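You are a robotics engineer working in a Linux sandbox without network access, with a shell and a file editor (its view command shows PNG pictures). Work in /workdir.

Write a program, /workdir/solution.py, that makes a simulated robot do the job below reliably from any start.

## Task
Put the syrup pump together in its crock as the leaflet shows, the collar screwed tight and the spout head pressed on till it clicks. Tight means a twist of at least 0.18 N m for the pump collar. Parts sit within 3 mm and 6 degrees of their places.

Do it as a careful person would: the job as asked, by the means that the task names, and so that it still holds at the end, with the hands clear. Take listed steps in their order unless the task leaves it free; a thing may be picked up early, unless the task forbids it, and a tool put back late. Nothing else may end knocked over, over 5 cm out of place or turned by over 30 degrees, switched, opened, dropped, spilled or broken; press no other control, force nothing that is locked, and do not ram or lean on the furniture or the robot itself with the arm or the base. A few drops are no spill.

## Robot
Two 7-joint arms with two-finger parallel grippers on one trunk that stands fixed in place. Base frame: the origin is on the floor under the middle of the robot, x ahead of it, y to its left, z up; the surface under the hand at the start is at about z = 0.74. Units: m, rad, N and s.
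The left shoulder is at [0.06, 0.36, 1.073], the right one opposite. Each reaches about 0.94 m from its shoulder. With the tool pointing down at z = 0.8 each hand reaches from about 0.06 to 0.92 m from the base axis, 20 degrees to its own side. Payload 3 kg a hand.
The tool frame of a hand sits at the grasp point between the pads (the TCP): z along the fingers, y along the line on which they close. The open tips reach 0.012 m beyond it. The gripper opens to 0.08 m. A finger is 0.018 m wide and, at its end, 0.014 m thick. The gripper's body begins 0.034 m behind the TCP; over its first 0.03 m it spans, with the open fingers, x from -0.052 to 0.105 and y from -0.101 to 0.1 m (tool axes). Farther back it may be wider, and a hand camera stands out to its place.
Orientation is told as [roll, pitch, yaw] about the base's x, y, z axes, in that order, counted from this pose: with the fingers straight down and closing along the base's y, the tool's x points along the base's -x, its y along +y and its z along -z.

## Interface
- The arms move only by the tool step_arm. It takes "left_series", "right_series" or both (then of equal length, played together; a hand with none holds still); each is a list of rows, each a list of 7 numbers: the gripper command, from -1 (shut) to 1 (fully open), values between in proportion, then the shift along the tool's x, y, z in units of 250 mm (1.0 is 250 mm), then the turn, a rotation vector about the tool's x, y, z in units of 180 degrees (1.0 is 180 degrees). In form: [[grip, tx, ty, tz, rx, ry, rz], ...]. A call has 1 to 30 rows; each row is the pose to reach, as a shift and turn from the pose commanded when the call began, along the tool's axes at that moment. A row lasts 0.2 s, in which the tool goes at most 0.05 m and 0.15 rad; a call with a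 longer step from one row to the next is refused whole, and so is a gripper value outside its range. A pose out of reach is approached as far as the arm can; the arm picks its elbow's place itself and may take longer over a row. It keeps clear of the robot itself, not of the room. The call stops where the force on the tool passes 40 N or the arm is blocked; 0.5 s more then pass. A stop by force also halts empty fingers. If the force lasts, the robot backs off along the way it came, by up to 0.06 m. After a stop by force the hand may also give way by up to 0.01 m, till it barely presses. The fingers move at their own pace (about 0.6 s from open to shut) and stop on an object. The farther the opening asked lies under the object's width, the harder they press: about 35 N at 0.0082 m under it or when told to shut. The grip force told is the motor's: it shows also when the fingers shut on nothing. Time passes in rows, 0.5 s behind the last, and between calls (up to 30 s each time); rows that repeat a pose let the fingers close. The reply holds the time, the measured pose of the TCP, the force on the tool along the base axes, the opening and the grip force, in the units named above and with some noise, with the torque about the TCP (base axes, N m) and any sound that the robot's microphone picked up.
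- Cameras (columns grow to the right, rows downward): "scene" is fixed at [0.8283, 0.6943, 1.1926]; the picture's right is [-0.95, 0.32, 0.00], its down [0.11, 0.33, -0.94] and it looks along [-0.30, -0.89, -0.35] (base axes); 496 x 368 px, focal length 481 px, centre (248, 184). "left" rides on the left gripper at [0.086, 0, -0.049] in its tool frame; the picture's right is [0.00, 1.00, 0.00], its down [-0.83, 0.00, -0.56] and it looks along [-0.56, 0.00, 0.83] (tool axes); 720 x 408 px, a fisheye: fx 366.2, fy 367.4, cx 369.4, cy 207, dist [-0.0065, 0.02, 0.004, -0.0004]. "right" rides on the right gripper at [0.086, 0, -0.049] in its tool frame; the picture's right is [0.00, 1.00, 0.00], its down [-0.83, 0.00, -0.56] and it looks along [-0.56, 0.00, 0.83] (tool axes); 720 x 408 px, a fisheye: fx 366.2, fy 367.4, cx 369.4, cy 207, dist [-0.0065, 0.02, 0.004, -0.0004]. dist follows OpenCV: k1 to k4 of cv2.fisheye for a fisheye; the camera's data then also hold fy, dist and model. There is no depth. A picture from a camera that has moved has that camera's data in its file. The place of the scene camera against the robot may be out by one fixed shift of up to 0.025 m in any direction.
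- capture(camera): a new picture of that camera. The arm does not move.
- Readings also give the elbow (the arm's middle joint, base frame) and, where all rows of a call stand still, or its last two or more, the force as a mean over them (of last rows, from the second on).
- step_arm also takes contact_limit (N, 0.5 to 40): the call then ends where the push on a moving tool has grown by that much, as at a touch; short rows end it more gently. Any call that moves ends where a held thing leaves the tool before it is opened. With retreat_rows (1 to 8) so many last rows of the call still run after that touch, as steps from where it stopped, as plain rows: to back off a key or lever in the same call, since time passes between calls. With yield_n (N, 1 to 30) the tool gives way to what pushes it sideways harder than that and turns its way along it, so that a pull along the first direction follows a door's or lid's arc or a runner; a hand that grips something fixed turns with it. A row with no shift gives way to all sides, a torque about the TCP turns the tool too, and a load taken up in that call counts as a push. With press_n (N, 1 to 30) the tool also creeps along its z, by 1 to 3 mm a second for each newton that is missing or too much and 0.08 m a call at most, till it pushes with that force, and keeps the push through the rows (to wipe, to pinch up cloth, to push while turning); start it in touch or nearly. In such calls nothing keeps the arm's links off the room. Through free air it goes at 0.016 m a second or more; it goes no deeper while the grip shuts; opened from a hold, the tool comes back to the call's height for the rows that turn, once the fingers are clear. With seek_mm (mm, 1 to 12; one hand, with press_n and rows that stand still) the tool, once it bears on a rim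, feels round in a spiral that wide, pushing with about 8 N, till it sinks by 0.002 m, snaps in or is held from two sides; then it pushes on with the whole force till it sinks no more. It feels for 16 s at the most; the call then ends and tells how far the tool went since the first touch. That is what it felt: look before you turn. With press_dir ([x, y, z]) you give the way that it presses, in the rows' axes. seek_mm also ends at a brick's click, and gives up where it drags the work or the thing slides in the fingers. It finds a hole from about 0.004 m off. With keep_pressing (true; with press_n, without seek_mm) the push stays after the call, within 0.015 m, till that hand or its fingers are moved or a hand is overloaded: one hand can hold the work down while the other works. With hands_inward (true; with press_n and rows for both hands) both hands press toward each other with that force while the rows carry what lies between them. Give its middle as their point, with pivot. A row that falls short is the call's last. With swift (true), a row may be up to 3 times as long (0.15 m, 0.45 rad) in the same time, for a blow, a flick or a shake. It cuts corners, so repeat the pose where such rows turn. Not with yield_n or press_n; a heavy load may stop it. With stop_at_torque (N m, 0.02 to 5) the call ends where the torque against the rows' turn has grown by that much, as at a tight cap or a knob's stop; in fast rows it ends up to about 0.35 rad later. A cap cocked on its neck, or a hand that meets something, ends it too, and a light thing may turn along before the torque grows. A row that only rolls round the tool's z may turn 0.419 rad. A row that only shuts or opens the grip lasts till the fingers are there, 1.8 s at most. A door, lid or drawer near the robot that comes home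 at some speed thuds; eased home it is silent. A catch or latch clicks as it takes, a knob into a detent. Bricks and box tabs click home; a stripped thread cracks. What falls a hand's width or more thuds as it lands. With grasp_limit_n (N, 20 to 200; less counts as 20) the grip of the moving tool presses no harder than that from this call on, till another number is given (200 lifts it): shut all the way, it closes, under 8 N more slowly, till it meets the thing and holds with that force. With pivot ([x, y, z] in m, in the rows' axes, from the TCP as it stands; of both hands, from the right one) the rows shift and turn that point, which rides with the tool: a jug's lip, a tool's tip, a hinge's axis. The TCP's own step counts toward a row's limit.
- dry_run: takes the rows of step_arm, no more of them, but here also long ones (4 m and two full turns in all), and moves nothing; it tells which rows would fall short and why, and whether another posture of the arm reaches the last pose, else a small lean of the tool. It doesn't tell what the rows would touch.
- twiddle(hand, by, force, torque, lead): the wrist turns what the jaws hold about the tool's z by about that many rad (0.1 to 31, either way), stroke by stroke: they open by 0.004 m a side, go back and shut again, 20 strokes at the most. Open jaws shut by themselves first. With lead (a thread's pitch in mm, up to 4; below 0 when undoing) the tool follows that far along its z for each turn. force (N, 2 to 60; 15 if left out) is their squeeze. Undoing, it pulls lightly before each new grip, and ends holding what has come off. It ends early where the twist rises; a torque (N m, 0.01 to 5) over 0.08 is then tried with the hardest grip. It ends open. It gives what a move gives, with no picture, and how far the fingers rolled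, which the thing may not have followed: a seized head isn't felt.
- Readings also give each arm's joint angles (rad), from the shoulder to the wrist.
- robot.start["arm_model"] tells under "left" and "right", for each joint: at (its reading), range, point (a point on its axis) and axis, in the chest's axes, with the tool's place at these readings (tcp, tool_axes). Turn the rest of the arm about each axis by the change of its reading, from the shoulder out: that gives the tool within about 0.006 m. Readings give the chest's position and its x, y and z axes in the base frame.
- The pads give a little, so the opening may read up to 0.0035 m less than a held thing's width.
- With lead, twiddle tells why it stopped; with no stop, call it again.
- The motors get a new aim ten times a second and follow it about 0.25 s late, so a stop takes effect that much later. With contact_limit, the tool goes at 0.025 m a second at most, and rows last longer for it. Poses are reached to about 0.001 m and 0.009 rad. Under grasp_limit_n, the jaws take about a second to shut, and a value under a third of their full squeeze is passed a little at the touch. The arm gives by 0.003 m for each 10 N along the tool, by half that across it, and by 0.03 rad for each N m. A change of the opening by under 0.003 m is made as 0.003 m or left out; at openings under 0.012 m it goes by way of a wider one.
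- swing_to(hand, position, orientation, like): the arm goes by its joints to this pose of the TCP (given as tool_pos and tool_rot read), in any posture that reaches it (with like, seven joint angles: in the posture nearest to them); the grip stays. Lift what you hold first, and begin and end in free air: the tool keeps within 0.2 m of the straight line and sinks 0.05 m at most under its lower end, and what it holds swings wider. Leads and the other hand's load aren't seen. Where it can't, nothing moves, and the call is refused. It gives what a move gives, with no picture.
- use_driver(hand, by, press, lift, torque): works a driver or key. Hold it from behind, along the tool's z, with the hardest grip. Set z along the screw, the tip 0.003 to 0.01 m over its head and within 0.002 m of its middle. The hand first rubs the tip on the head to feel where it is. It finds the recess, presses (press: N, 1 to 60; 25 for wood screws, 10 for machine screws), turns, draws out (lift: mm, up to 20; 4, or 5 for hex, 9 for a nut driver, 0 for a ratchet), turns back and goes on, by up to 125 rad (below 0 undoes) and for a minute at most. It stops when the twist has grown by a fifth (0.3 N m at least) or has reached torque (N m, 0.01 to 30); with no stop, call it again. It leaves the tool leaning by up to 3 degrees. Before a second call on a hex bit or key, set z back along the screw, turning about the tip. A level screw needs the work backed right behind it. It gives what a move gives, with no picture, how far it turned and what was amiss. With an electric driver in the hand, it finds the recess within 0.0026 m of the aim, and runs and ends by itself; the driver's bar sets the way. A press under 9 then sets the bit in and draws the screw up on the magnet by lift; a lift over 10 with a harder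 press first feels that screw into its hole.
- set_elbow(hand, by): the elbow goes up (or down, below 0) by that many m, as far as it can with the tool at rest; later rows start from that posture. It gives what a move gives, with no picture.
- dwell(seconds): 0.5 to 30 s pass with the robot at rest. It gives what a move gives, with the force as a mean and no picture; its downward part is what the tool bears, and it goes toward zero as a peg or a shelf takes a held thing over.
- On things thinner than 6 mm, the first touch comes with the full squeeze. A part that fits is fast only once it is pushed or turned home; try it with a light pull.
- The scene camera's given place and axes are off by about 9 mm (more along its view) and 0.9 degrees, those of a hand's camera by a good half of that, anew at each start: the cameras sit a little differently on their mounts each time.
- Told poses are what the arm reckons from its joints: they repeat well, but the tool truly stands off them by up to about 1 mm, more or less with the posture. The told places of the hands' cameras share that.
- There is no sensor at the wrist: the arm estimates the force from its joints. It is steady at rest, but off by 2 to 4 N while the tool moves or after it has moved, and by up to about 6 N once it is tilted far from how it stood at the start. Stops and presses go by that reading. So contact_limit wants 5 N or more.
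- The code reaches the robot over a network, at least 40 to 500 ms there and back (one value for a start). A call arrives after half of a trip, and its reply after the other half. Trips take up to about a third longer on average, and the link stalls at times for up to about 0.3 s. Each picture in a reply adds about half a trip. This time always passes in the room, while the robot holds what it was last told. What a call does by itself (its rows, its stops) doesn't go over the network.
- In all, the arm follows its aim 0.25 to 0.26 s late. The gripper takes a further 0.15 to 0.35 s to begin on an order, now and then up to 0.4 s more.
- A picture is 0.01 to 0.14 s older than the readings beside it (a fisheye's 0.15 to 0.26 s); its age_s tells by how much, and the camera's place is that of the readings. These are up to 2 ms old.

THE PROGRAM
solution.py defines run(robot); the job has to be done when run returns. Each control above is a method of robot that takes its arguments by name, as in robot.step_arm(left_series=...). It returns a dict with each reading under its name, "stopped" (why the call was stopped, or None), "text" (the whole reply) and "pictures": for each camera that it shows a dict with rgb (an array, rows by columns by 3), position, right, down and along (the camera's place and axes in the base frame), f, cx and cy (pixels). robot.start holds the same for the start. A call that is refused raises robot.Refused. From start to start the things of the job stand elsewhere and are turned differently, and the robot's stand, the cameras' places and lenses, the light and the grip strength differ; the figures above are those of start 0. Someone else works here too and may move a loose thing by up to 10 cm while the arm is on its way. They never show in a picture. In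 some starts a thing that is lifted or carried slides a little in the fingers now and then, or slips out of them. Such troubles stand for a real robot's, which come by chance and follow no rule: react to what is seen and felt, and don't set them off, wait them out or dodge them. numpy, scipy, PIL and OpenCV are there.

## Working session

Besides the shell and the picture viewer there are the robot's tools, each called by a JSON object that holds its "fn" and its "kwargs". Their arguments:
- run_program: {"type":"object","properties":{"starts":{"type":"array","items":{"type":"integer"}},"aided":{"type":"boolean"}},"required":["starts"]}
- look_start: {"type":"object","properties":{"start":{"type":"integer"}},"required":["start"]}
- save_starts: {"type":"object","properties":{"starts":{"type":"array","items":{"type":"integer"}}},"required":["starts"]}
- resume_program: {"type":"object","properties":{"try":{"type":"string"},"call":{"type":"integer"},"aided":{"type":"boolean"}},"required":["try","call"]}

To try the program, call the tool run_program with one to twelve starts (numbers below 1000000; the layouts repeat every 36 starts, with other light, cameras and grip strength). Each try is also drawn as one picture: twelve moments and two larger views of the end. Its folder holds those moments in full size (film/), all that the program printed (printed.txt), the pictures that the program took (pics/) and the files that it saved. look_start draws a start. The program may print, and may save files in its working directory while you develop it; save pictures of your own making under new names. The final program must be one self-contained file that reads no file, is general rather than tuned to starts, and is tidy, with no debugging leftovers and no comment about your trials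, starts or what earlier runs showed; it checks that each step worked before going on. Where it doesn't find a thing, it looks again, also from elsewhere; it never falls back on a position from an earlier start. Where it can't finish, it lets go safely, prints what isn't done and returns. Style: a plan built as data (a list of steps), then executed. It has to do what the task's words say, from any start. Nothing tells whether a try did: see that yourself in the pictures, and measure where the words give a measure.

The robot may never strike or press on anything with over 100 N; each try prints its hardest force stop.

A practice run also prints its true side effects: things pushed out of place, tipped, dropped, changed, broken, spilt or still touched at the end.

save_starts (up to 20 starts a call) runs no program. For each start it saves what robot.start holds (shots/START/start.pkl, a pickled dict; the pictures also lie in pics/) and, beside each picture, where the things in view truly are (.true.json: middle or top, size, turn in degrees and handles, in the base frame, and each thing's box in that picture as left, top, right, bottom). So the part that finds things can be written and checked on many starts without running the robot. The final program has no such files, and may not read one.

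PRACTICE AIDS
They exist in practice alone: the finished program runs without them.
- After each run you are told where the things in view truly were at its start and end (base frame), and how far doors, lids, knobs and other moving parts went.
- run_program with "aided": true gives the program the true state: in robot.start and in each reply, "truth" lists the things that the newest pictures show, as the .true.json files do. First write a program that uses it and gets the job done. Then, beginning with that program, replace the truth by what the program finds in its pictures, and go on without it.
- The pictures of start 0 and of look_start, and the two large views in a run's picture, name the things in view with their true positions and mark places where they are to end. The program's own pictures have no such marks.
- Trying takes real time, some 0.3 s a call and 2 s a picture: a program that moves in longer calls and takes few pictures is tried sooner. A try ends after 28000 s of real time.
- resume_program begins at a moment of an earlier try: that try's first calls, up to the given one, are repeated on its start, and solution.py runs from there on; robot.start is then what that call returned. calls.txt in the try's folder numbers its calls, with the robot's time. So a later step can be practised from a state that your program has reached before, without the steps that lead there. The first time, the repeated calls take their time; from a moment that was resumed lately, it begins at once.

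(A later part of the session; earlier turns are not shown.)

View /workdir/pics/cling.png

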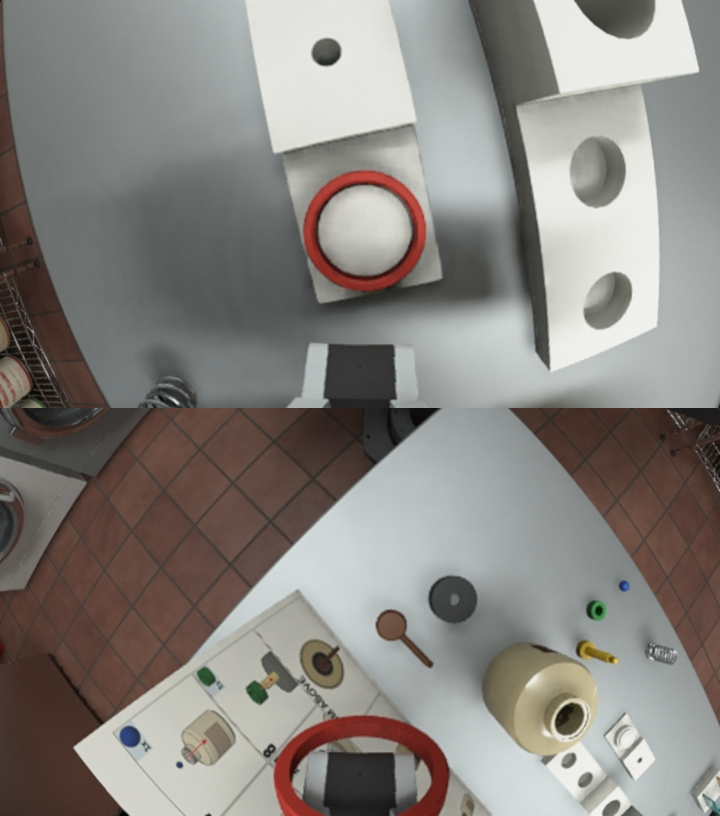

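```bash
cd /workdir; ls; wc -l src/*.py; cat src/80_job.py
```

```text
__pycache__
dev
old
pics
runs
shots
solution.py
src
src_bak1
src_bak2
src_bak3
src_bak4
src_bak5
start0
tab.py
tab.txt
   22 src/00_head.py
   54 src/05_frames.py
  220 src/10_arm.py
   65 src/20_space.py
  109 src/30_view.py
  220 src/40_shape.py
   78 src/50_parts.py
  183 src/55_find.py
   87 src/57_room.py
   39 src/60_plan.py
  165 src/65_grasp.py
  268 src/70_scene.py
  395 src/80_job.py
 1905 total
# ---------------------------------------------------------------- the job

PATIENCE = 16  # how many mishaps it takes to give up; a search in vain counts as four
NUDGES = np.vstack([np.zeros(3), circle(6)[[0, 2, 4, 1, 3, 5]]])
TIGHT_TORQUE = 0.4  # well over the 0.18 N m asked for, as the arm feels a twist only roughly


def seen_in_hand(view, body):
    """The held body where the view shows it: it may have slid or tipped between the fingers."""
    def fitted(guess):
        held = inv(view.hand) @ guess.frame
        spread = np.array([0.0002, 0.0001, 0.0001, 0.002, 0.003])
        return fit_edges([view], lambda n: body.at(view.hand @ frame_of(n[:3], (*n[3:], 0)) @ held), spread, (5, 3, 2, 2))

    near, near_share = fitted(body)
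    far, far_share = fitted(slide_to_edges([view], body.moved(-0.012 * UP), [UP], 0.013))
    note("in hand", near_share, (near.foot - body.foot) * 1e3, np.degrees(difference(body.frame, near.frame)[1]), far_share, (far.foot - body.foot) * 1e3)
    return far if far_share > max(0.35, near_share + 0.1) else near


def sits_right(step, seat, part, above=0.0):
    """Whether the part is in its place, or on its axis and up to so far above it."""
    shift = part.top - part.at(seat).top
    return norm(shift - np.clip(shift[2], 0, above) * UP) < 0.0027 and part.tilt < 0.09


class Job:
    def __init__(self, robot):
        self.link = Link(robot)
        self.scene = Scene(self.link)
        self.mishaps = Trouble, robot.Refused
        self.to_do = list(PLAN)
        self.calibrated = False
        self.carried = None  # the grasp on a part that may still be put back
        self.failed = []  # the tool frames in which the present part couldn't be taken
        self.may_slide = [CROCK, BLOCK]

    def hover(self, grasp):
        """Brings the open hand over the place where it is to grip, and returns that place."""
        taking = grasp.start @ inv(grasp.held)
        self.scene.swing(grasp.arm, taking, grasp.taking_posture)
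        grasp.arm.jaws(grasp.step.gape)
        grasp.arm.go(raised(taking, HOVER))
        return taking

    def slide(self, kind, grasp):
        """Grips a heavy thing, lifts it just clear of the table, and shifts it to the grasp's end."""
        arm, taking, end = grasp.arm, self.hover(grasp), grasp.end @ inv(grasp.held)
        arm.reach(taking)
        arm.jaws(0, 4, grasp_limit_n=grasp.step.squeeze)
        self.check_hold(grasp)
        self.may_slide.remove(kind)
        for goal in (taking, end):
            arm.go(raised(goal, 0.011), step=0.002)
            note("slide", arm.read("wrist_force"), truth=(kind, None))
        arm.move(end, step=0.002)
        arm.let_go(grasp.step.gape)

    def make_room(self, step, cost):
        """Slides the crock or the block aside if that makes the step's grasp cost less than this. Returns whether it did."""
        scene, options = self.scene, []
        for kind in self.may_slide:
            for ways, after in scene.ways_to_make_room(kind) if kind is CROCK or kind in scene.stands else []:
                grasp = after.grasp_for(step, self.failed)
                slide = grasp and grasp.cost < cost and scene.choose([ways], scene.obstacles(kind))
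                note("room", kind.name, ways.ends[0][:3, 3] - ways.starts[0][:3, 3], grasp and grasp.cost, slide and slide.cost)
                if slide and slide.crowding < GRAZING:
                    options.append((grasp.cost + 0.3 * slide.cost, kind, slide, after))
        if options:
            _, kind, slide, after = min(options, key=lambda option: option[0])
            self.slide(kind, slide)
            scene.crock, scene.stands, self.failed = after.crock, after.stands, []
        return bool(options)

    def approach(self, grasp):
        """Brings the hand close over the part, looking on the way where it is now. Returns the place to grip it."""
        scene, kind, arm = self.scene, grasp.step.kind, grasp.arm
        scene.loose[kind] = scene.loose[kind].at(grasp.start)
        self.failed.append(self.hover(grasp))
        arm.feel(raised(scene.confirm(arm, kind) @ inv(grasp.held), 0.035))
        taking = scene.confirm(arm, kind) @ inv(grasp.held)
        arm.creep(raised(taking, 0.035))
        return taking

    def tip_up(self, grasp):
        """Presses on the seal's rim where it overhangs the post's shoulder and draws it outward, which raises its far side."""
        arm, end = grasp.arm, self.approach(grasp)
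        start = end @ frame_of((0.0077 * np.sign(end[2, 0]), 0, 0))
        arm.reach(raised(start, 0.006))
        for goal in (start, end):
            arm.go(goal, step=0.0015)
            note("stroke", arm.read("wrist_force"), (arm.frame - goal)[:3, 3] * 1e3, truth=(SEAL, None))
        arm.go(raised(end, 0.04), step=0.003)

    def take(self, grasp):
        scene, step, arm = self.scene, grasp.step, grasp.arm
        kind = step.kind
        arm.reach(self.approach(grasp))
        part = scene.loose.pop(kind)
        arm.jaws(0, 4, grasp_limit_n=step.squeeze)
        self.check_hold(grasp)
        if step.finish != "lay aside" and kind is not SEAL:
            was = part
            part = settle([scene.look(arm)], kind, part, 0.002)
            note("gripped", kind.name, (part.foot - was.foot) @ arm.frame[:3, :3] * 1e3, truth=(kind, part))
        grasp.start, grasp.held = part.frame, inv(arm.frame) @ part.frame
        self.carried = grasp
        self.failed.pop()

    def check_hold(self, grasp):
        grasp.arm.hold(3)
        note("holds", grasp.step.kind.name, grasp.arm.opening, truth=(grasp.step.kind, None))
        if not grasp.step.widths[0] <= grasp.arm.opening <= grasp.step.widths[1]:
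            raise Trouble(f"the fingers don't hold the {grasp.step.kind.name}")

    def wipe_off(self, arm):
        """Lets go of the seal's wall at the table and wipes it flat there, till it is seen not to cling to a finger."""
        down = raised(arm.frame, 0.0025 - headroom(arm.frame, hand_boxes(0)))
        for _ in range(3):
            arm.feel(down, 0.001, 8)
            arm.jaws(BY_WALL.gape, 3)
            for goal in [arm.frame @ frame_of((0, aside, 0)) for aside in (0.015, -0.015, 0)]:
                arm.move(goal, step=0.004, contact_limit=8)
            arm.go(raised(arm.frame, 0.05), step=0.005)
            if self.scene.lies_below(arm, SEAL):
                break

    def release(self, grasp):
        self.carried = None
        if grasp.step.kind is SEAL and grasp.arm.opening < BY_WALL.widths[1]:
            self.wipe_off(grasp.arm)
        else:
            grasp.arm.let_go(grasp.step.gape)

    def carry(self, grasp, goal, posture):
        """Carries the held part to over this frame of it."""
        load = Body(grasp.step.kind.solids, grasp.held).surface()
        grasp.arm.go(raised(grasp.arm.frame, 0.02), step=0.003)
        self.scene.carry_over(grasp.arm, load, goal @ inv(grasp.held), posture)

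    def put_down(self, grasp, goal, posture):
        """Sets the held part down in this frame of it, and lets go."""
        arm, down = grasp.arm, goal @ inv(grasp.held)
        if norm(arm.frame[:3, 3] - down[:3, 3]) > 0.025:
            self.carry(grasp, raised(goal, 0.06), posture)
            arm.go(raised(down, 0.04))
        arm.feel(down, 0.001)
        self.release(grasp)

    def aim(self, step, grasp, within):
        """Looks at the crock and the held part, and returns the tool frame that brings the part to its seat."""
        view = self.scene.look(grasp.arm)
        part = Body(step.kind.solids, view.hand @ grasp.held)
        if step.kind is not SEAL:  # which is squashed out of shape
            part = seen_in_hand(view, part)
            grasp.held = inv(view.hand) @ part.frame
        note("held", step.kind.name, truth=(step.kind, part))
        if len(self.scene.crock.outline(view, (part,))[0]) > 60:
            self.scene.track_crock([view], within, (part,))
        return frame_of(self.scene.seat(step)[:3, 3] - grasp.end[:3, 3]) @ grasp.end @ inv(grasp.held)

    def lower(self, step, grasp):
        """Brings the held part over its seat and lowers it in, feeling for the way where it catches."""
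        scene, arm = self.scene, grasp.arm
        entry = scene.crock.surface()[:, 2].max() - scene.seat(step)[2, 3]
        self.carry(grasp, raised(grasp.end, entry + 0.025 - step.short), grasp.putting_posture)
        self.check_hold(grasp)
        home = self.aim(step, grasp, 0.008)
        beyond = 0 if step.finish == "drop in" else 0.004
        near = 0.007 if step.kind is SEAL else 0.003  # the seal can't catch, but it may have slid down between the fingers
        for reach in (0.0013, 0.0026):
            arm.go(raised(home, entry + 0.02))
            home = self.aim(step, grasp, 0.004)
            for nudge in reach * NUDGES:
                goal = frame_of(nudge) @ home
                arm.creep(raised(goal, min(arm.frame[2, 3] - home[2, 3], entry) + 0.004))
                left = arm.feel(raised(goal, step.short - beyond), beyond + 0.0015, step.push) - beyond
                note("lowered", step.kind.name, left * 1e3, (arm.frame - home)[:2, 3] * 1e3, truth=(step.kind, None))
                self.check_hold(grasp)
                if left < near:
                    self.carried = None
                    return
        raise Trouble(f"the {step.kind.name} doesn't go in")

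    def click_on(self, arm):
        for force in (10, 20, 25, 30, 30):
            reply = arm.press(force, 10)
            note("press", force, arm.frame[:3, 3], reply.get("heard"))
            if reply.get("heard"):
                return
        raise Trouble("the spout head doesn't click")

    def place(self, step):
        """Brings the part from the table to its seat, by way of a free spot if it has to be set up first."""
        scene, kind = self.scene, step.kind
        if kind is SPOUT:
            scene.read_label()
        for _ in range(6):
            if kind not in scene.loose:
                raise Lost(f"the {kind.name} is not to be seen")
            grasp = scene.grasp_for(step, self.failed)
            if grasp and grasp.crowding > GRAZING and self.make_room(step, grasp.cost - 1):
                raise Trouble(f"room had to be made at the {kind.name}")
            if not grasp or grasp.crowding > HITTING:
                raise Trouble(f"the {kind.name} is out of reach")
            note("grasp", kind.name, grasp.step.finish, grasp.arm.side, grasp.cost, grasp.crowding, *[np.degrees(np.arccos(min(1, -(f @ inv(grasp.held))[2, 2]))) for f in (grasp.start, grasp.end)])
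            if grasp.step is TIP_UP:
                self.tip_up(grasp)
            elif grasp.step.finish == "lay aside":
                self.take(grasp)
                self.put_down(grasp, grasp.end, grasp.putting_posture)
            else:
                self.take(grasp)
                self.lower(step, grasp)
                if step.finish == "click on":
                    self.click_on(grasp.arm)
                self.release(grasp)
                return
            scene.examine(kind, grasp.end[:3, 3])
        raise Trouble(f"the {kind.name} can't be got ready")

    def reach_over(self, step, tips, width):
        """Brings an upright hand over the seated part. Returns its arm and the frame with the fingertips at this height on the part."""
        scene = self.scene
        arm = scene.nearest_arm(scene.crock.foot)

        def frame():
            return hand_frame(scene.seat(step)[:3, 3] + (tips + 0.012) * UP, arm.facing(scene.crock.foot))

        view = scene.look_from(arm, raised(frame(), 0.035))
        scene.track_crock([view], 0.008, (Body(step.kind.solids, scene.seat(step)),))
        arm.jaws(width)
        arm.creep(raised(frame(), 0.02))
        return arm, frame()

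    def centre(self, step):
        """Closes the jaws to the seal's width just over the neck's rim, from two sides in turn, which nudges it into its recess."""
        arm, rim = self.reach_over(step, 0.004, step.gape)
        for turn in (-np.pi / 4, np.pi / 4):
            around = rim @ frame_of(turn=turn * UP)
            arm.go(raised(around, 0.015))
            if arm.feel(around) < 0.003:
                arm.creep(around)
                arm.jaws(0.04, 3)
                arm.jaws(step.gape, 3)
            arm.go(raised(around, 0.02))

    def push_home(self, step):
        arm, flange = self.reach_over(step, 0.112, 0.03)
        arm.feel(raised(flange, -0.004))
        arm.press(15)
        note("pushed", (arm.frame - flange)[2, 3] * 1e3, truth=(step.kind, None))
        arm.go(raised(flange, 0.04))

    def is_tight(self, arm):
        """Twists what is between the jaws slowly, while pressing the crock onto the table so that it doesn't turn along."""
        arm.jaws(0, 4, grasp_limit_n=200)
        for rows in (30, 20):
            arm.press(28)
            stroke = [(np.zeros(3), 0.02 * (row + 1) * UP) for row in range(rows)]
            stopped = arm.play(stroke, press_n=28, stop_at_torque=TIGHT_TORQUE)["stopped"]
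            note("tight", stopped, arm.read("moment"), truth=(COLLAR, None))
            if "torque" not in (stopped or ""):
                return False
        return True

    def screw_tight(self, step, part):
        above = part.foot[2] - self.scene.seat(step)[2, 3]
        arm, grip = self.reach_over(step, above + step.tips, step.gape)
        arm.reach(grip)
        for _ in range(18):
            arm.creep(grip)
            reply = self.link.call("twiddle", hand=arm.side, by=3.0, force=30, torque=0.08, lead=3)
            note("twiddle", reply["fingers rolled"], reply["stopped"], arm.frame[:3, 3], truth=(COLLAR, None))
            sunk = 0.003 * reply["fingers rolled"] / (2 * np.pi)
            grip, above = raised(grip, -np.clip(above, 0, sunk)), above - sunk
            if reply["stopped"]:
                if self.is_tight(arm):
                    arm.let_go(step.gape)
                    return
                arm.move(raised(arm.frame, 0.001))
                arm.jaws(step.gape, 3)
        raise Trouble("the collar doesn't get tight")

    def turn_by_cap(self, step, angle):
        """Turns the spout head on its stem, holding it above its tube."""
        arm, grip = self.reach_over(step, 0.0245, step.gape)
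        start, end = (grip @ frame_of(turn=half * UP) for half in (angle / 2, -angle / 2))
        arm.go(raised(start, 0.02))
        arm.reach(start)
        arm.jaws(0, 4, grasp_limit_n=step.squeeze)
        arm.move(end, stop_at_torque=TIGHT_TORQUE)
        arm.let_go(step.gape)

    def fit(self, step, part):
        """Does a step of the plan; part is given if it is on its seat already."""
        scene = self.scene
        if not part:
            self.place(step)
        if step.finish == "centre":
            self.centre(step)
        if step.finish == "push home":
            self.push_home(step)
        if step.finish == "screw tight":
            part = part or scene.on_seat(step)
            if not part or not sits_right(step, scene.seat(step), part, step.short + 0.001):
                raise Trouble("the collar doesn't sit on the neck")
            self.screw_tight(step, part)
        part = scene.on_seat(step)
        if not part or not sits_right(step, scene.seat(step), part):
            raise Trouble(f"the {step.kind.name} is not in its place")
        off_label = difference(part.frame, scene.seat(step))[1][2]
        if step.kind is SPOUT and abs(off_label) > 0.07:
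            self.turn_by_cap(step, off_label)
            raise Trouble("the spout head had to be turned to the label")
        if step.finish != "drop in":
            scene.join(step.kind, part)

    def free_hands(self):
        """Sets down what a hand still holds, and takes the hands away."""
        grasp, self.carried = self.carried, None
        try:
            if grasp:
                grasp.arm.hold(3)
            if grasp and grasp.arm.opening > 0.002:
                aside = grasp.step.finish == "lay aside"
                self.put_down(grasp, *((grasp.end, grasp.putting_posture) if aside else (grasp.start, grasp.taking_posture)))
        except self.mishaps as mishap:
            print(f"Setting down failed: {mishap}.")
        for arm in sorted(self.scene.arms, key=lambda arm: (arm.frame[2, 3] > TRAVEL_Z - 0.03, -abs(arm.frame[1, 3]))):
            if arm.frame[2, 3] < TRAVEL_Z - 0.03:
                arm.let_go(arm.opening + (0.016 if arm.grip == -1 else 0))
            arm.park()

    def first_look(self):
        scene = self.scene
        scene.find_crock()
        scene.survey([step.kind for step in PLAN], [view for arm in scene.arms[::-1] for view in scene.calibrate(arm)])
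        self.calibrated = True

    def locate(self, step, views):
        """Returns the step's part if it is on its seat; if it is found elsewhere, it waits as loose."""
        scene = self.scene
        part = scene.on_seat(step)
        if part and sits_right(step, scene.seat(step), part, step.short + 0.001 if step.finish in ("push home", "screw tight") else 0):
            scene.loose.pop(step.kind, None)
            return part
        if part:
            scene.loose[step.kind] = part
        elif not scene.track_down(step.kind, views):
            scene.track_down(step.kind, [view for arm in scene.arms for view in scene.sweep(arm, WIDE_SWEEP)])
        return None

    def look_again(self):
        """Finds everything anew after a mishap, which may have undone the step before. Returns the next part if it is on its seat."""
        scene, step, done = self.scene, self.to_do[0], PLAN[:-len(self.to_do)]
        scene.find_crock()
        views = [view for arm in scene.arms[::-1] for view in scene.sweep(arm)]
        scene.survey([step.kind for step in self.to_do], views)
        part = self.locate(step, views)
        if done and done[-1].finish != "drop in" and step.kind in scene.loose and scene.loose[step.kind].foot[2] < TABLE_Z + 0.03:
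            scene.take_off(done[-1].kind)
            before = self.locate(done[-1], views)
            if before:
                scene.join(done[-1].kind, before)
            else:
                self.to_do.insert(0, done[-1])
        return part

    def work(self):
        patience = PATIENCE
        while self.to_do and patience > 0:
            try:
                self.free_hands()
                part = self.look_again() if self.calibrated else self.first_look()
                while self.to_do:
                    self.fit(self.to_do[0], part)
                    self.to_do, self.failed, part = self.to_do[1:], [], None
            except self.mishaps as mishap:
                note("TROUBLE", mishap, truth=(self.to_do[0].kind, None))
                print(f"Mishap at the {self.to_do[0].kind.name}: {str(mishap).split(';')[0]}.")
                patience -= 4 if isinstance(mishap, Lost) else 1
        self.free_hands()


def run(robot):
    job = Job(robot)
    try:
        job.work()
    except job.mishaps as mishap:
        print(f"Stopped: {mishap}.")
    if job.to_do:
        print(f"Not done: {', '.join(step.kind.name for step in job.to_do)}.")
    else:
        print("The pump is put together, the collar is tight and the spout head has clicked.")
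```

```bash
cd /workdir; cat dev/x19.py; cat /tmp/v.py; cat dev/b.sh dev/mk.sh dev/r3.py dev/sum.sh dev/sl.sh
```

```text
def run(robot):
    link = Link(robot); _G['link'] = link; global note
    note = lambda *a, **k: None
    S = Scene(link); T = lambda n='neck seal': _G['T'][n]
    for a in sorted(S.arms, key=lambda arm: -abs(arm.frame[1, 3])): a.park()
    arm = S.arms[0]
    for p in ((0.55, -0.05, 1.1), (0.6, 0.25, 1.1)): S.look_from(arm, hand_frame(p, pitch=0.3)); arm.hold(1)
    def postxy():
        r = T('valve rest'); return np.array(r['centre'][:2]) + Rotation.from_euler('z', r['yaw'], degrees=True).apply([0.032, 0, 0])[:2]
    yaw0 = arm.facing(np.array(T()['centre'])); rng = np.random.default_rng(int(T()['centre'][0] * 1e3) + SEED)
    def at(xy, tips, yaw=0): return hand_frame((*xy, tips + 0.012), yaw0 + yaw)
    def tilt(): return min(T()['tilt'], 180 - T()['tilt'])
    def soft(g, near=0.001):
        if arm.feel(g, near, 8) > 0.004: raise Trouble('blocked')
    arm.swing(at(postxy(), 0.85)); arm.jaws(0.058); arm.go(at(postxy(), 0.89)); arm.hold(1); soft(at(postxy(), 0.80)); soft(at(postxy(), 0.775))
    off = np.array(T()['centre'][:2]) - postxy()
    cand = postxy() + np.stack(np.meshgrid(*[np.arange(-0.3, 0.3, 0.01)] * 2), -1).reshape(-1, 2)
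    cand = cand[norm(cand - arm.shoulder[:2], axis=1) < 0.68]
    cand = cand[Delaunay([t['centre'][:2] for t in _G['T'].values() if 0.735 < t['foot_top_z'][0] < 0.76]).find_simplex(cand) >= 0]
    room = np.min([norm(cand - t['centre'][:2], axis=1) - max(t['size'][:2]) / 2 - (0.115 if t['foot_top_z'][1] > 0.775 else 0.06) for n, t in _G['T'].items() if n != 'neck seal'], axis=0)
    spot = cand[(np.minimum(room, 0) - 0.03 * norm(cand - postxy(), axis=1)).argmax()]
    def side(spread=0.27): return wrap(2 * (np.radians(T('valve rest')['yaw']) - yaw0)) / 2 + rng.uniform(-spread, spread)
    def hop(g):
        arm.go(raised(arm.frame, 0.012), step=0.004); arm.go(raised(arm.frame, 0.93 - arm.frame[2, 3])); arm.go(raised(g, 0.93 - g[2, 3]), step=0.02); arm.go(raised(g, 0.02)); soft(g, 0.003)
    def up(): return T()['foot_top_z'][0] > 0.748
    def lay():
        d = at(spot, 0.7425); hop(raised(d, 0.04)); s = '>'
        for k in range(2):
            left = arm.feel(d, 0.001, 8); s += f'L{left * 1e3:.0f}' if left > 0.003 else ''
            arm.jaws(0.02, 3); f = arm.frame; [arm.move(f @ frame_of((0, w * 0.015, 0)), step=0.004, contact_limit=8) for w in (1, -1, 0)]; arm.move(raised(f, 0.05), step=0.005); arm.hold(2)
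            if not up(): break
            s += f'STUCK{tilt()}'
        return s + (f't{tilt()}' if tilt() > 2 else '')
    def post_now(): return postxy() + off
    def goto(g):
        arm.move(raised(arm.frame, max(0.785 - arm.frame[2, 3], 0)))
        if norm((g - arm.frame)[:2, 3]) > 0.03: hop(raised(g, 0.015))
        else: arm.go(raised(g, 0.785 - g[2, 3]) if g[2, 3] < 0.785 else g)
    def reset():
        s = ''
        for k in range(40):
          try:
            arm.hold(1); t = T(); post = post_now(); d = np.array(t['centre'][:2]) - post; rel = np.array(t['centre']) - arm.frame[:3, 3]
            near = t['centre'][2] > 0.762 and norm(rel) < 0.05
            if tilt() < 2 and norm(d) < 0.004 and t['centre'][2] < 0.7595: arm.jaws(0.058, 3); return s, True
            if near and 0.012 < arm.opening < 0.026 and tilt() < 20:
                for z in (0.771, 0.7665): arm.creep(frame_of((*(post - T()['centre'][:2]), z - T()['centre'][2])) @ arm.frame)
                for w in (0.03, 0.036, 0.041, 0.05): arm.jaws(w, 3)
                s += 'p'
            elif near and (0.002 < arm.opening < 0.026 or t['centre'][2] > 0.775): s += ('' if tilt() < 40 else f't{tilt()}') + lay()
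            elif 0.026 < arm.opening < 0.04:
                for w in (0.0385, 0.042, 0.05): arm.jaws(w, 2)
            elif tilt() < 11 and norm(d) < 0.009 and t['centre'][2] > 0.7595 and not s.endswith('ccc'):
                g = at(post, 0.7575, wrap(2 * (bearing(d) + np.pi / 2 - yaw0) + rng.uniform(-0.8, 0.8)) / 2); arm.jaws(0.064, 3); arm.move(raised(arm.frame, 0.79 - arm.frame[2, 3])); arm.move(raised(g, 0.015)); s += 'c'
                if arm.feel(g, 0.001, 8) < 0.003: arm.jaws(0.05, 2); arm.jaws(0.041, 3); arm.jaws(0.058, 3)
            elif norm(d) < 0.028 and tilt() < 50:
                a = np.radians(tilt()); arm.jaws(0.058, 3); arm.move(raised(arm.frame, 0.80 - arm.frame[2, 3])); arm.jaws(0.02, 3)
                g = at(t['centre'][:2] - unit(d) * 0.0183 * np.cos(a), max(0.7615, t['centre'][2] + 0.0183 * np.sin(a) - 0.0025), wrap(2 * (bearing(d) + np.pi / 2 - yaw0)) / 2)
                arm.move(raised(g, 0.02)); soft(g); arm.jaws(0, 4); arm.move(raised(g, 0.02), step=0.003); s += ' W'
            elif tilt() < 3 and not up() and norm(d) > 0.045 and t['centre'][2] > 0.74:
                g = at(T()['centre'][:2], 0.7405, wrap(2 * (bearing(d) - yaw0)) / 2 * (norm(d) < 0.08)); arm.jaws(0.058, 3); hop(g); arm.creep(g); arm.jaws(0, 4); s += 'g'; hop(at(post, 0.78, side()))
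            else: return s + f' lost d{norm(d) * 1e3:.0f} t{tilt()}', False
          except (Trouble, robot.Refused) as e:
            s += '!'; arm.move(raised(arm.frame, 0.01))
        return s + ' gave up', False
    def state(g):
        t = T(); d = (np.array(t['centre']) - [*post_now(), 0.759]) @ g[:3, :3] * 1e3
        return f"w{arm.opening * 1e3:.0f}z{-d[2]:.0f}t{tilt()}" + (f"x{d[0]:.0f}y{d[1]:.0f}" if norm(d[:2]) > 2.9 else '')
    def cloud():
        P = []
        for n, t in _G['T'].items():
            if n in ('neck seal', 'valve rest') or not 0.735 < t['foot_top_z'][0] < 0.76: continue
            g = np.stack(np.meshgrid(*[np.linspace(-h / 2, h / 2, int(h / 0.006) + 2) for h in t['size']]), -1).reshape(-1, 3)
            P.append(Rotation.from_euler('z', t['yaw'], degrees=True).apply(g) + t['centre'])
        return np.vstack(P)
    for n in range(COUNT):
        if _G['n'] > MOST: break
        name = rng.choice(list(V)); mode, rho, gape, path = V[name]; off = np.array(T()['centre'][:2]) - postxy(); rho = np.radians(rho)
        post = np.array([*(post_now() + rng.uniform(-0.0012, 0.0012, 2)), 0.756 + rng.uniform(-0.0005, 0.0005)]); r0 = np.array(T('valve rest')['centre']); y0 = T('valve rest')['yaw']; pts = cloud()
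        for _ in range(40):
            rel = rng.uniform(65, 295); a = np.radians(y0 + rel); u = np.array([np.cos(a), np.sin(a), 0]); z = -UP * np.cos(rho) + u * np.sin(rho); nn = u * np.cos(rho) + UP * np.sin(rho); w = rng.choice([-1, 1])
            axes = (np.cross(w * nn, z), w * nn, z) if mode == 'roll' else (w * nn, np.cross(z, w * nn), z)
            edge = (0, -w * gape / 2, 0.012) if mode == 'roll' else (w * 0.009, 0, 0.012)
            def pt(r, h): return frame_with(post - u * r / 1e3 + UP * h / 1e3, axes) @ frame_of(np.negative(edge))
            if arm.chain.solve(np.array([pt(*path[0]), raised(pt(*path[0]), 0.1)]))[1].min() > 0.25 and hand_gaps(pt(*path[0]), gape, pts).min() > 0.008 and abs(wrap(bearing(-pt(0, 0)[:3, 0]) - yaw0)) < 1.7: break
        else: continue
        try:
            arm.go(raised(arm.frame, 0.93 - arm.frame[2, 3]), step=0.02); arm.grip = gape / 0.04 - 1
            g = pt(*path[0]); arm.go(raised(g, 0.93 - g[2, 3]), step=0.02); arm.go(raised(g, 0.03)); soft(g); arm.creep(g)
        except Trouble as e: open('res.txt', 'a').write(f'{name} skip {e}\n'); continue
        s = f'{name} {w:+d} {rel:.0f} {(arm.frame - g)[2, 3] * 1e3 + (post[2] - 0.756) * 1e3:.1f}'
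        flat = hand_frame(post, a + np.pi / 2); stops = ''; st = lambda: state(flat)[2 + (arm.opening > 0.0095):]
        for p, q in zip(path, path[1:]):
            stops += arm.visit([pt(*(np.array(p[:2]) + (np.array(q[:2]) - p[:2]) * k / q[2])) for k in range(1, q[2] + 1)]) or ''
            s += f" {st()}f{arm.read('wrist_force')[2]:.0f}"
        r, h = path[-1][:2]; arm.visit([*line(arm.frame, pt(r, 12), 0.003), *line(pt(r, 12), pt(r, 50), 0.008)]); s += ' ' + st()
        moved = norm(T('valve rest')['centre'] - r0) * 1e3; s += f" r{moved:.0f}a{T('valve rest')['yaw'] - y0:.0f}" + (' F' if stops else '')
        if stops: open('stops.txt', 'a').write(name + stops + '\n')
        if tilt() > 2 or norm(np.array(T()['centre'][:2]) - post_now()) > 0.004:
            arm.go(raised(arm.frame, 0.93 - arm.frame[2, 3]), step=0.02); arm.grip = 0.07 / 0.04 - 1
            g = at(post_now(), 0.79, wrap(2 * (a + np.pi / 2 - yaw0)) / 2); arm.go(raised(g, 0.93 - g[2, 3]), step=0.02); arm.go(g)
        k, go = reset()
        open('res.txt', 'a').write(s + ' |' + k + '\n')
        if not go: break
    print(n + 1, k)
def _p(rho, depth, drag=7):
    t = np.tan(np.radians(rho)); h = 5.7 + 8.4 * t - depth
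    return ('pitch', rho, 0.0, [(12, h + depth + 4), (12, h, 4), (12 + drag, h - drag * t, 5)])
V = dict(A1=_p(25, 1), A2=_p(25, 2.2), A3=_p(25, 3.4), B2=_p(30, 2.2)); SEED = 11; COUNT = 30; MOST = 420
#!/bin/bash
cd /workdir; dev/mk.sh src/*.py dev/hook.py "$@"
#!/bin/bash
cd /workdir; python3 - "$@" <<'P'
import sys
open('solution.py','w').write('\n\n'.join(open(f).read() for f in sys.argv[1:]))
P
python3 -m py_compile solution.py
PLAN[1:] = []
_survey = Scene.survey
Scene.survey = lambda self, kinds, views: _survey(self, kinds + [BARREL, BALL, SPRING, PLUNGER, COLLAR, RING, SPOUT], views)
#!/bin/bash
# sum.sh RUN: troubles, stops, slips
for d in /workdir/runs/$1_*; do echo "== $(basename $d) $(grep -c . $d/trace.txt)"; grep -E "TROUBLE|passed its limit|left the tool|slide |thud|crack|candidate|swing refused" $d/log.txt | sed -E 's/\|[0-9]+\|v[0-9]+\]/]/; s/ yaw [-0-9.]+ z \[[^]]*\]//; s/, / /g; s/\.0\b//g; s/0\.([0-9]{3})/.\1/g; s/stop step_arm stopped in row/r/; s/the force on the tool passed its limit at/F/; s/\(the readings[a-z ]*//' | cut -c1-150; done
#!/bin/bash
# sl.sh RUN: seal lines
for d in /workdir/runs/$1_*; do echo "== $(basename $d)"; grep -E "grasp|stroke|examined|below|holds|TROUBLE|on seat|room|MOVED" $d/log.txt | sed -E 's/\|[0-9]+\|v[0-9]+\]/]/; s/neck seal //; s/ yaw [-0-9.]+ z \[[^]]*\]//; s/, / /g; s/\.0\b//g; s/0\.([0-9]{3})/.\1/g' | cut -c1-130; done
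```

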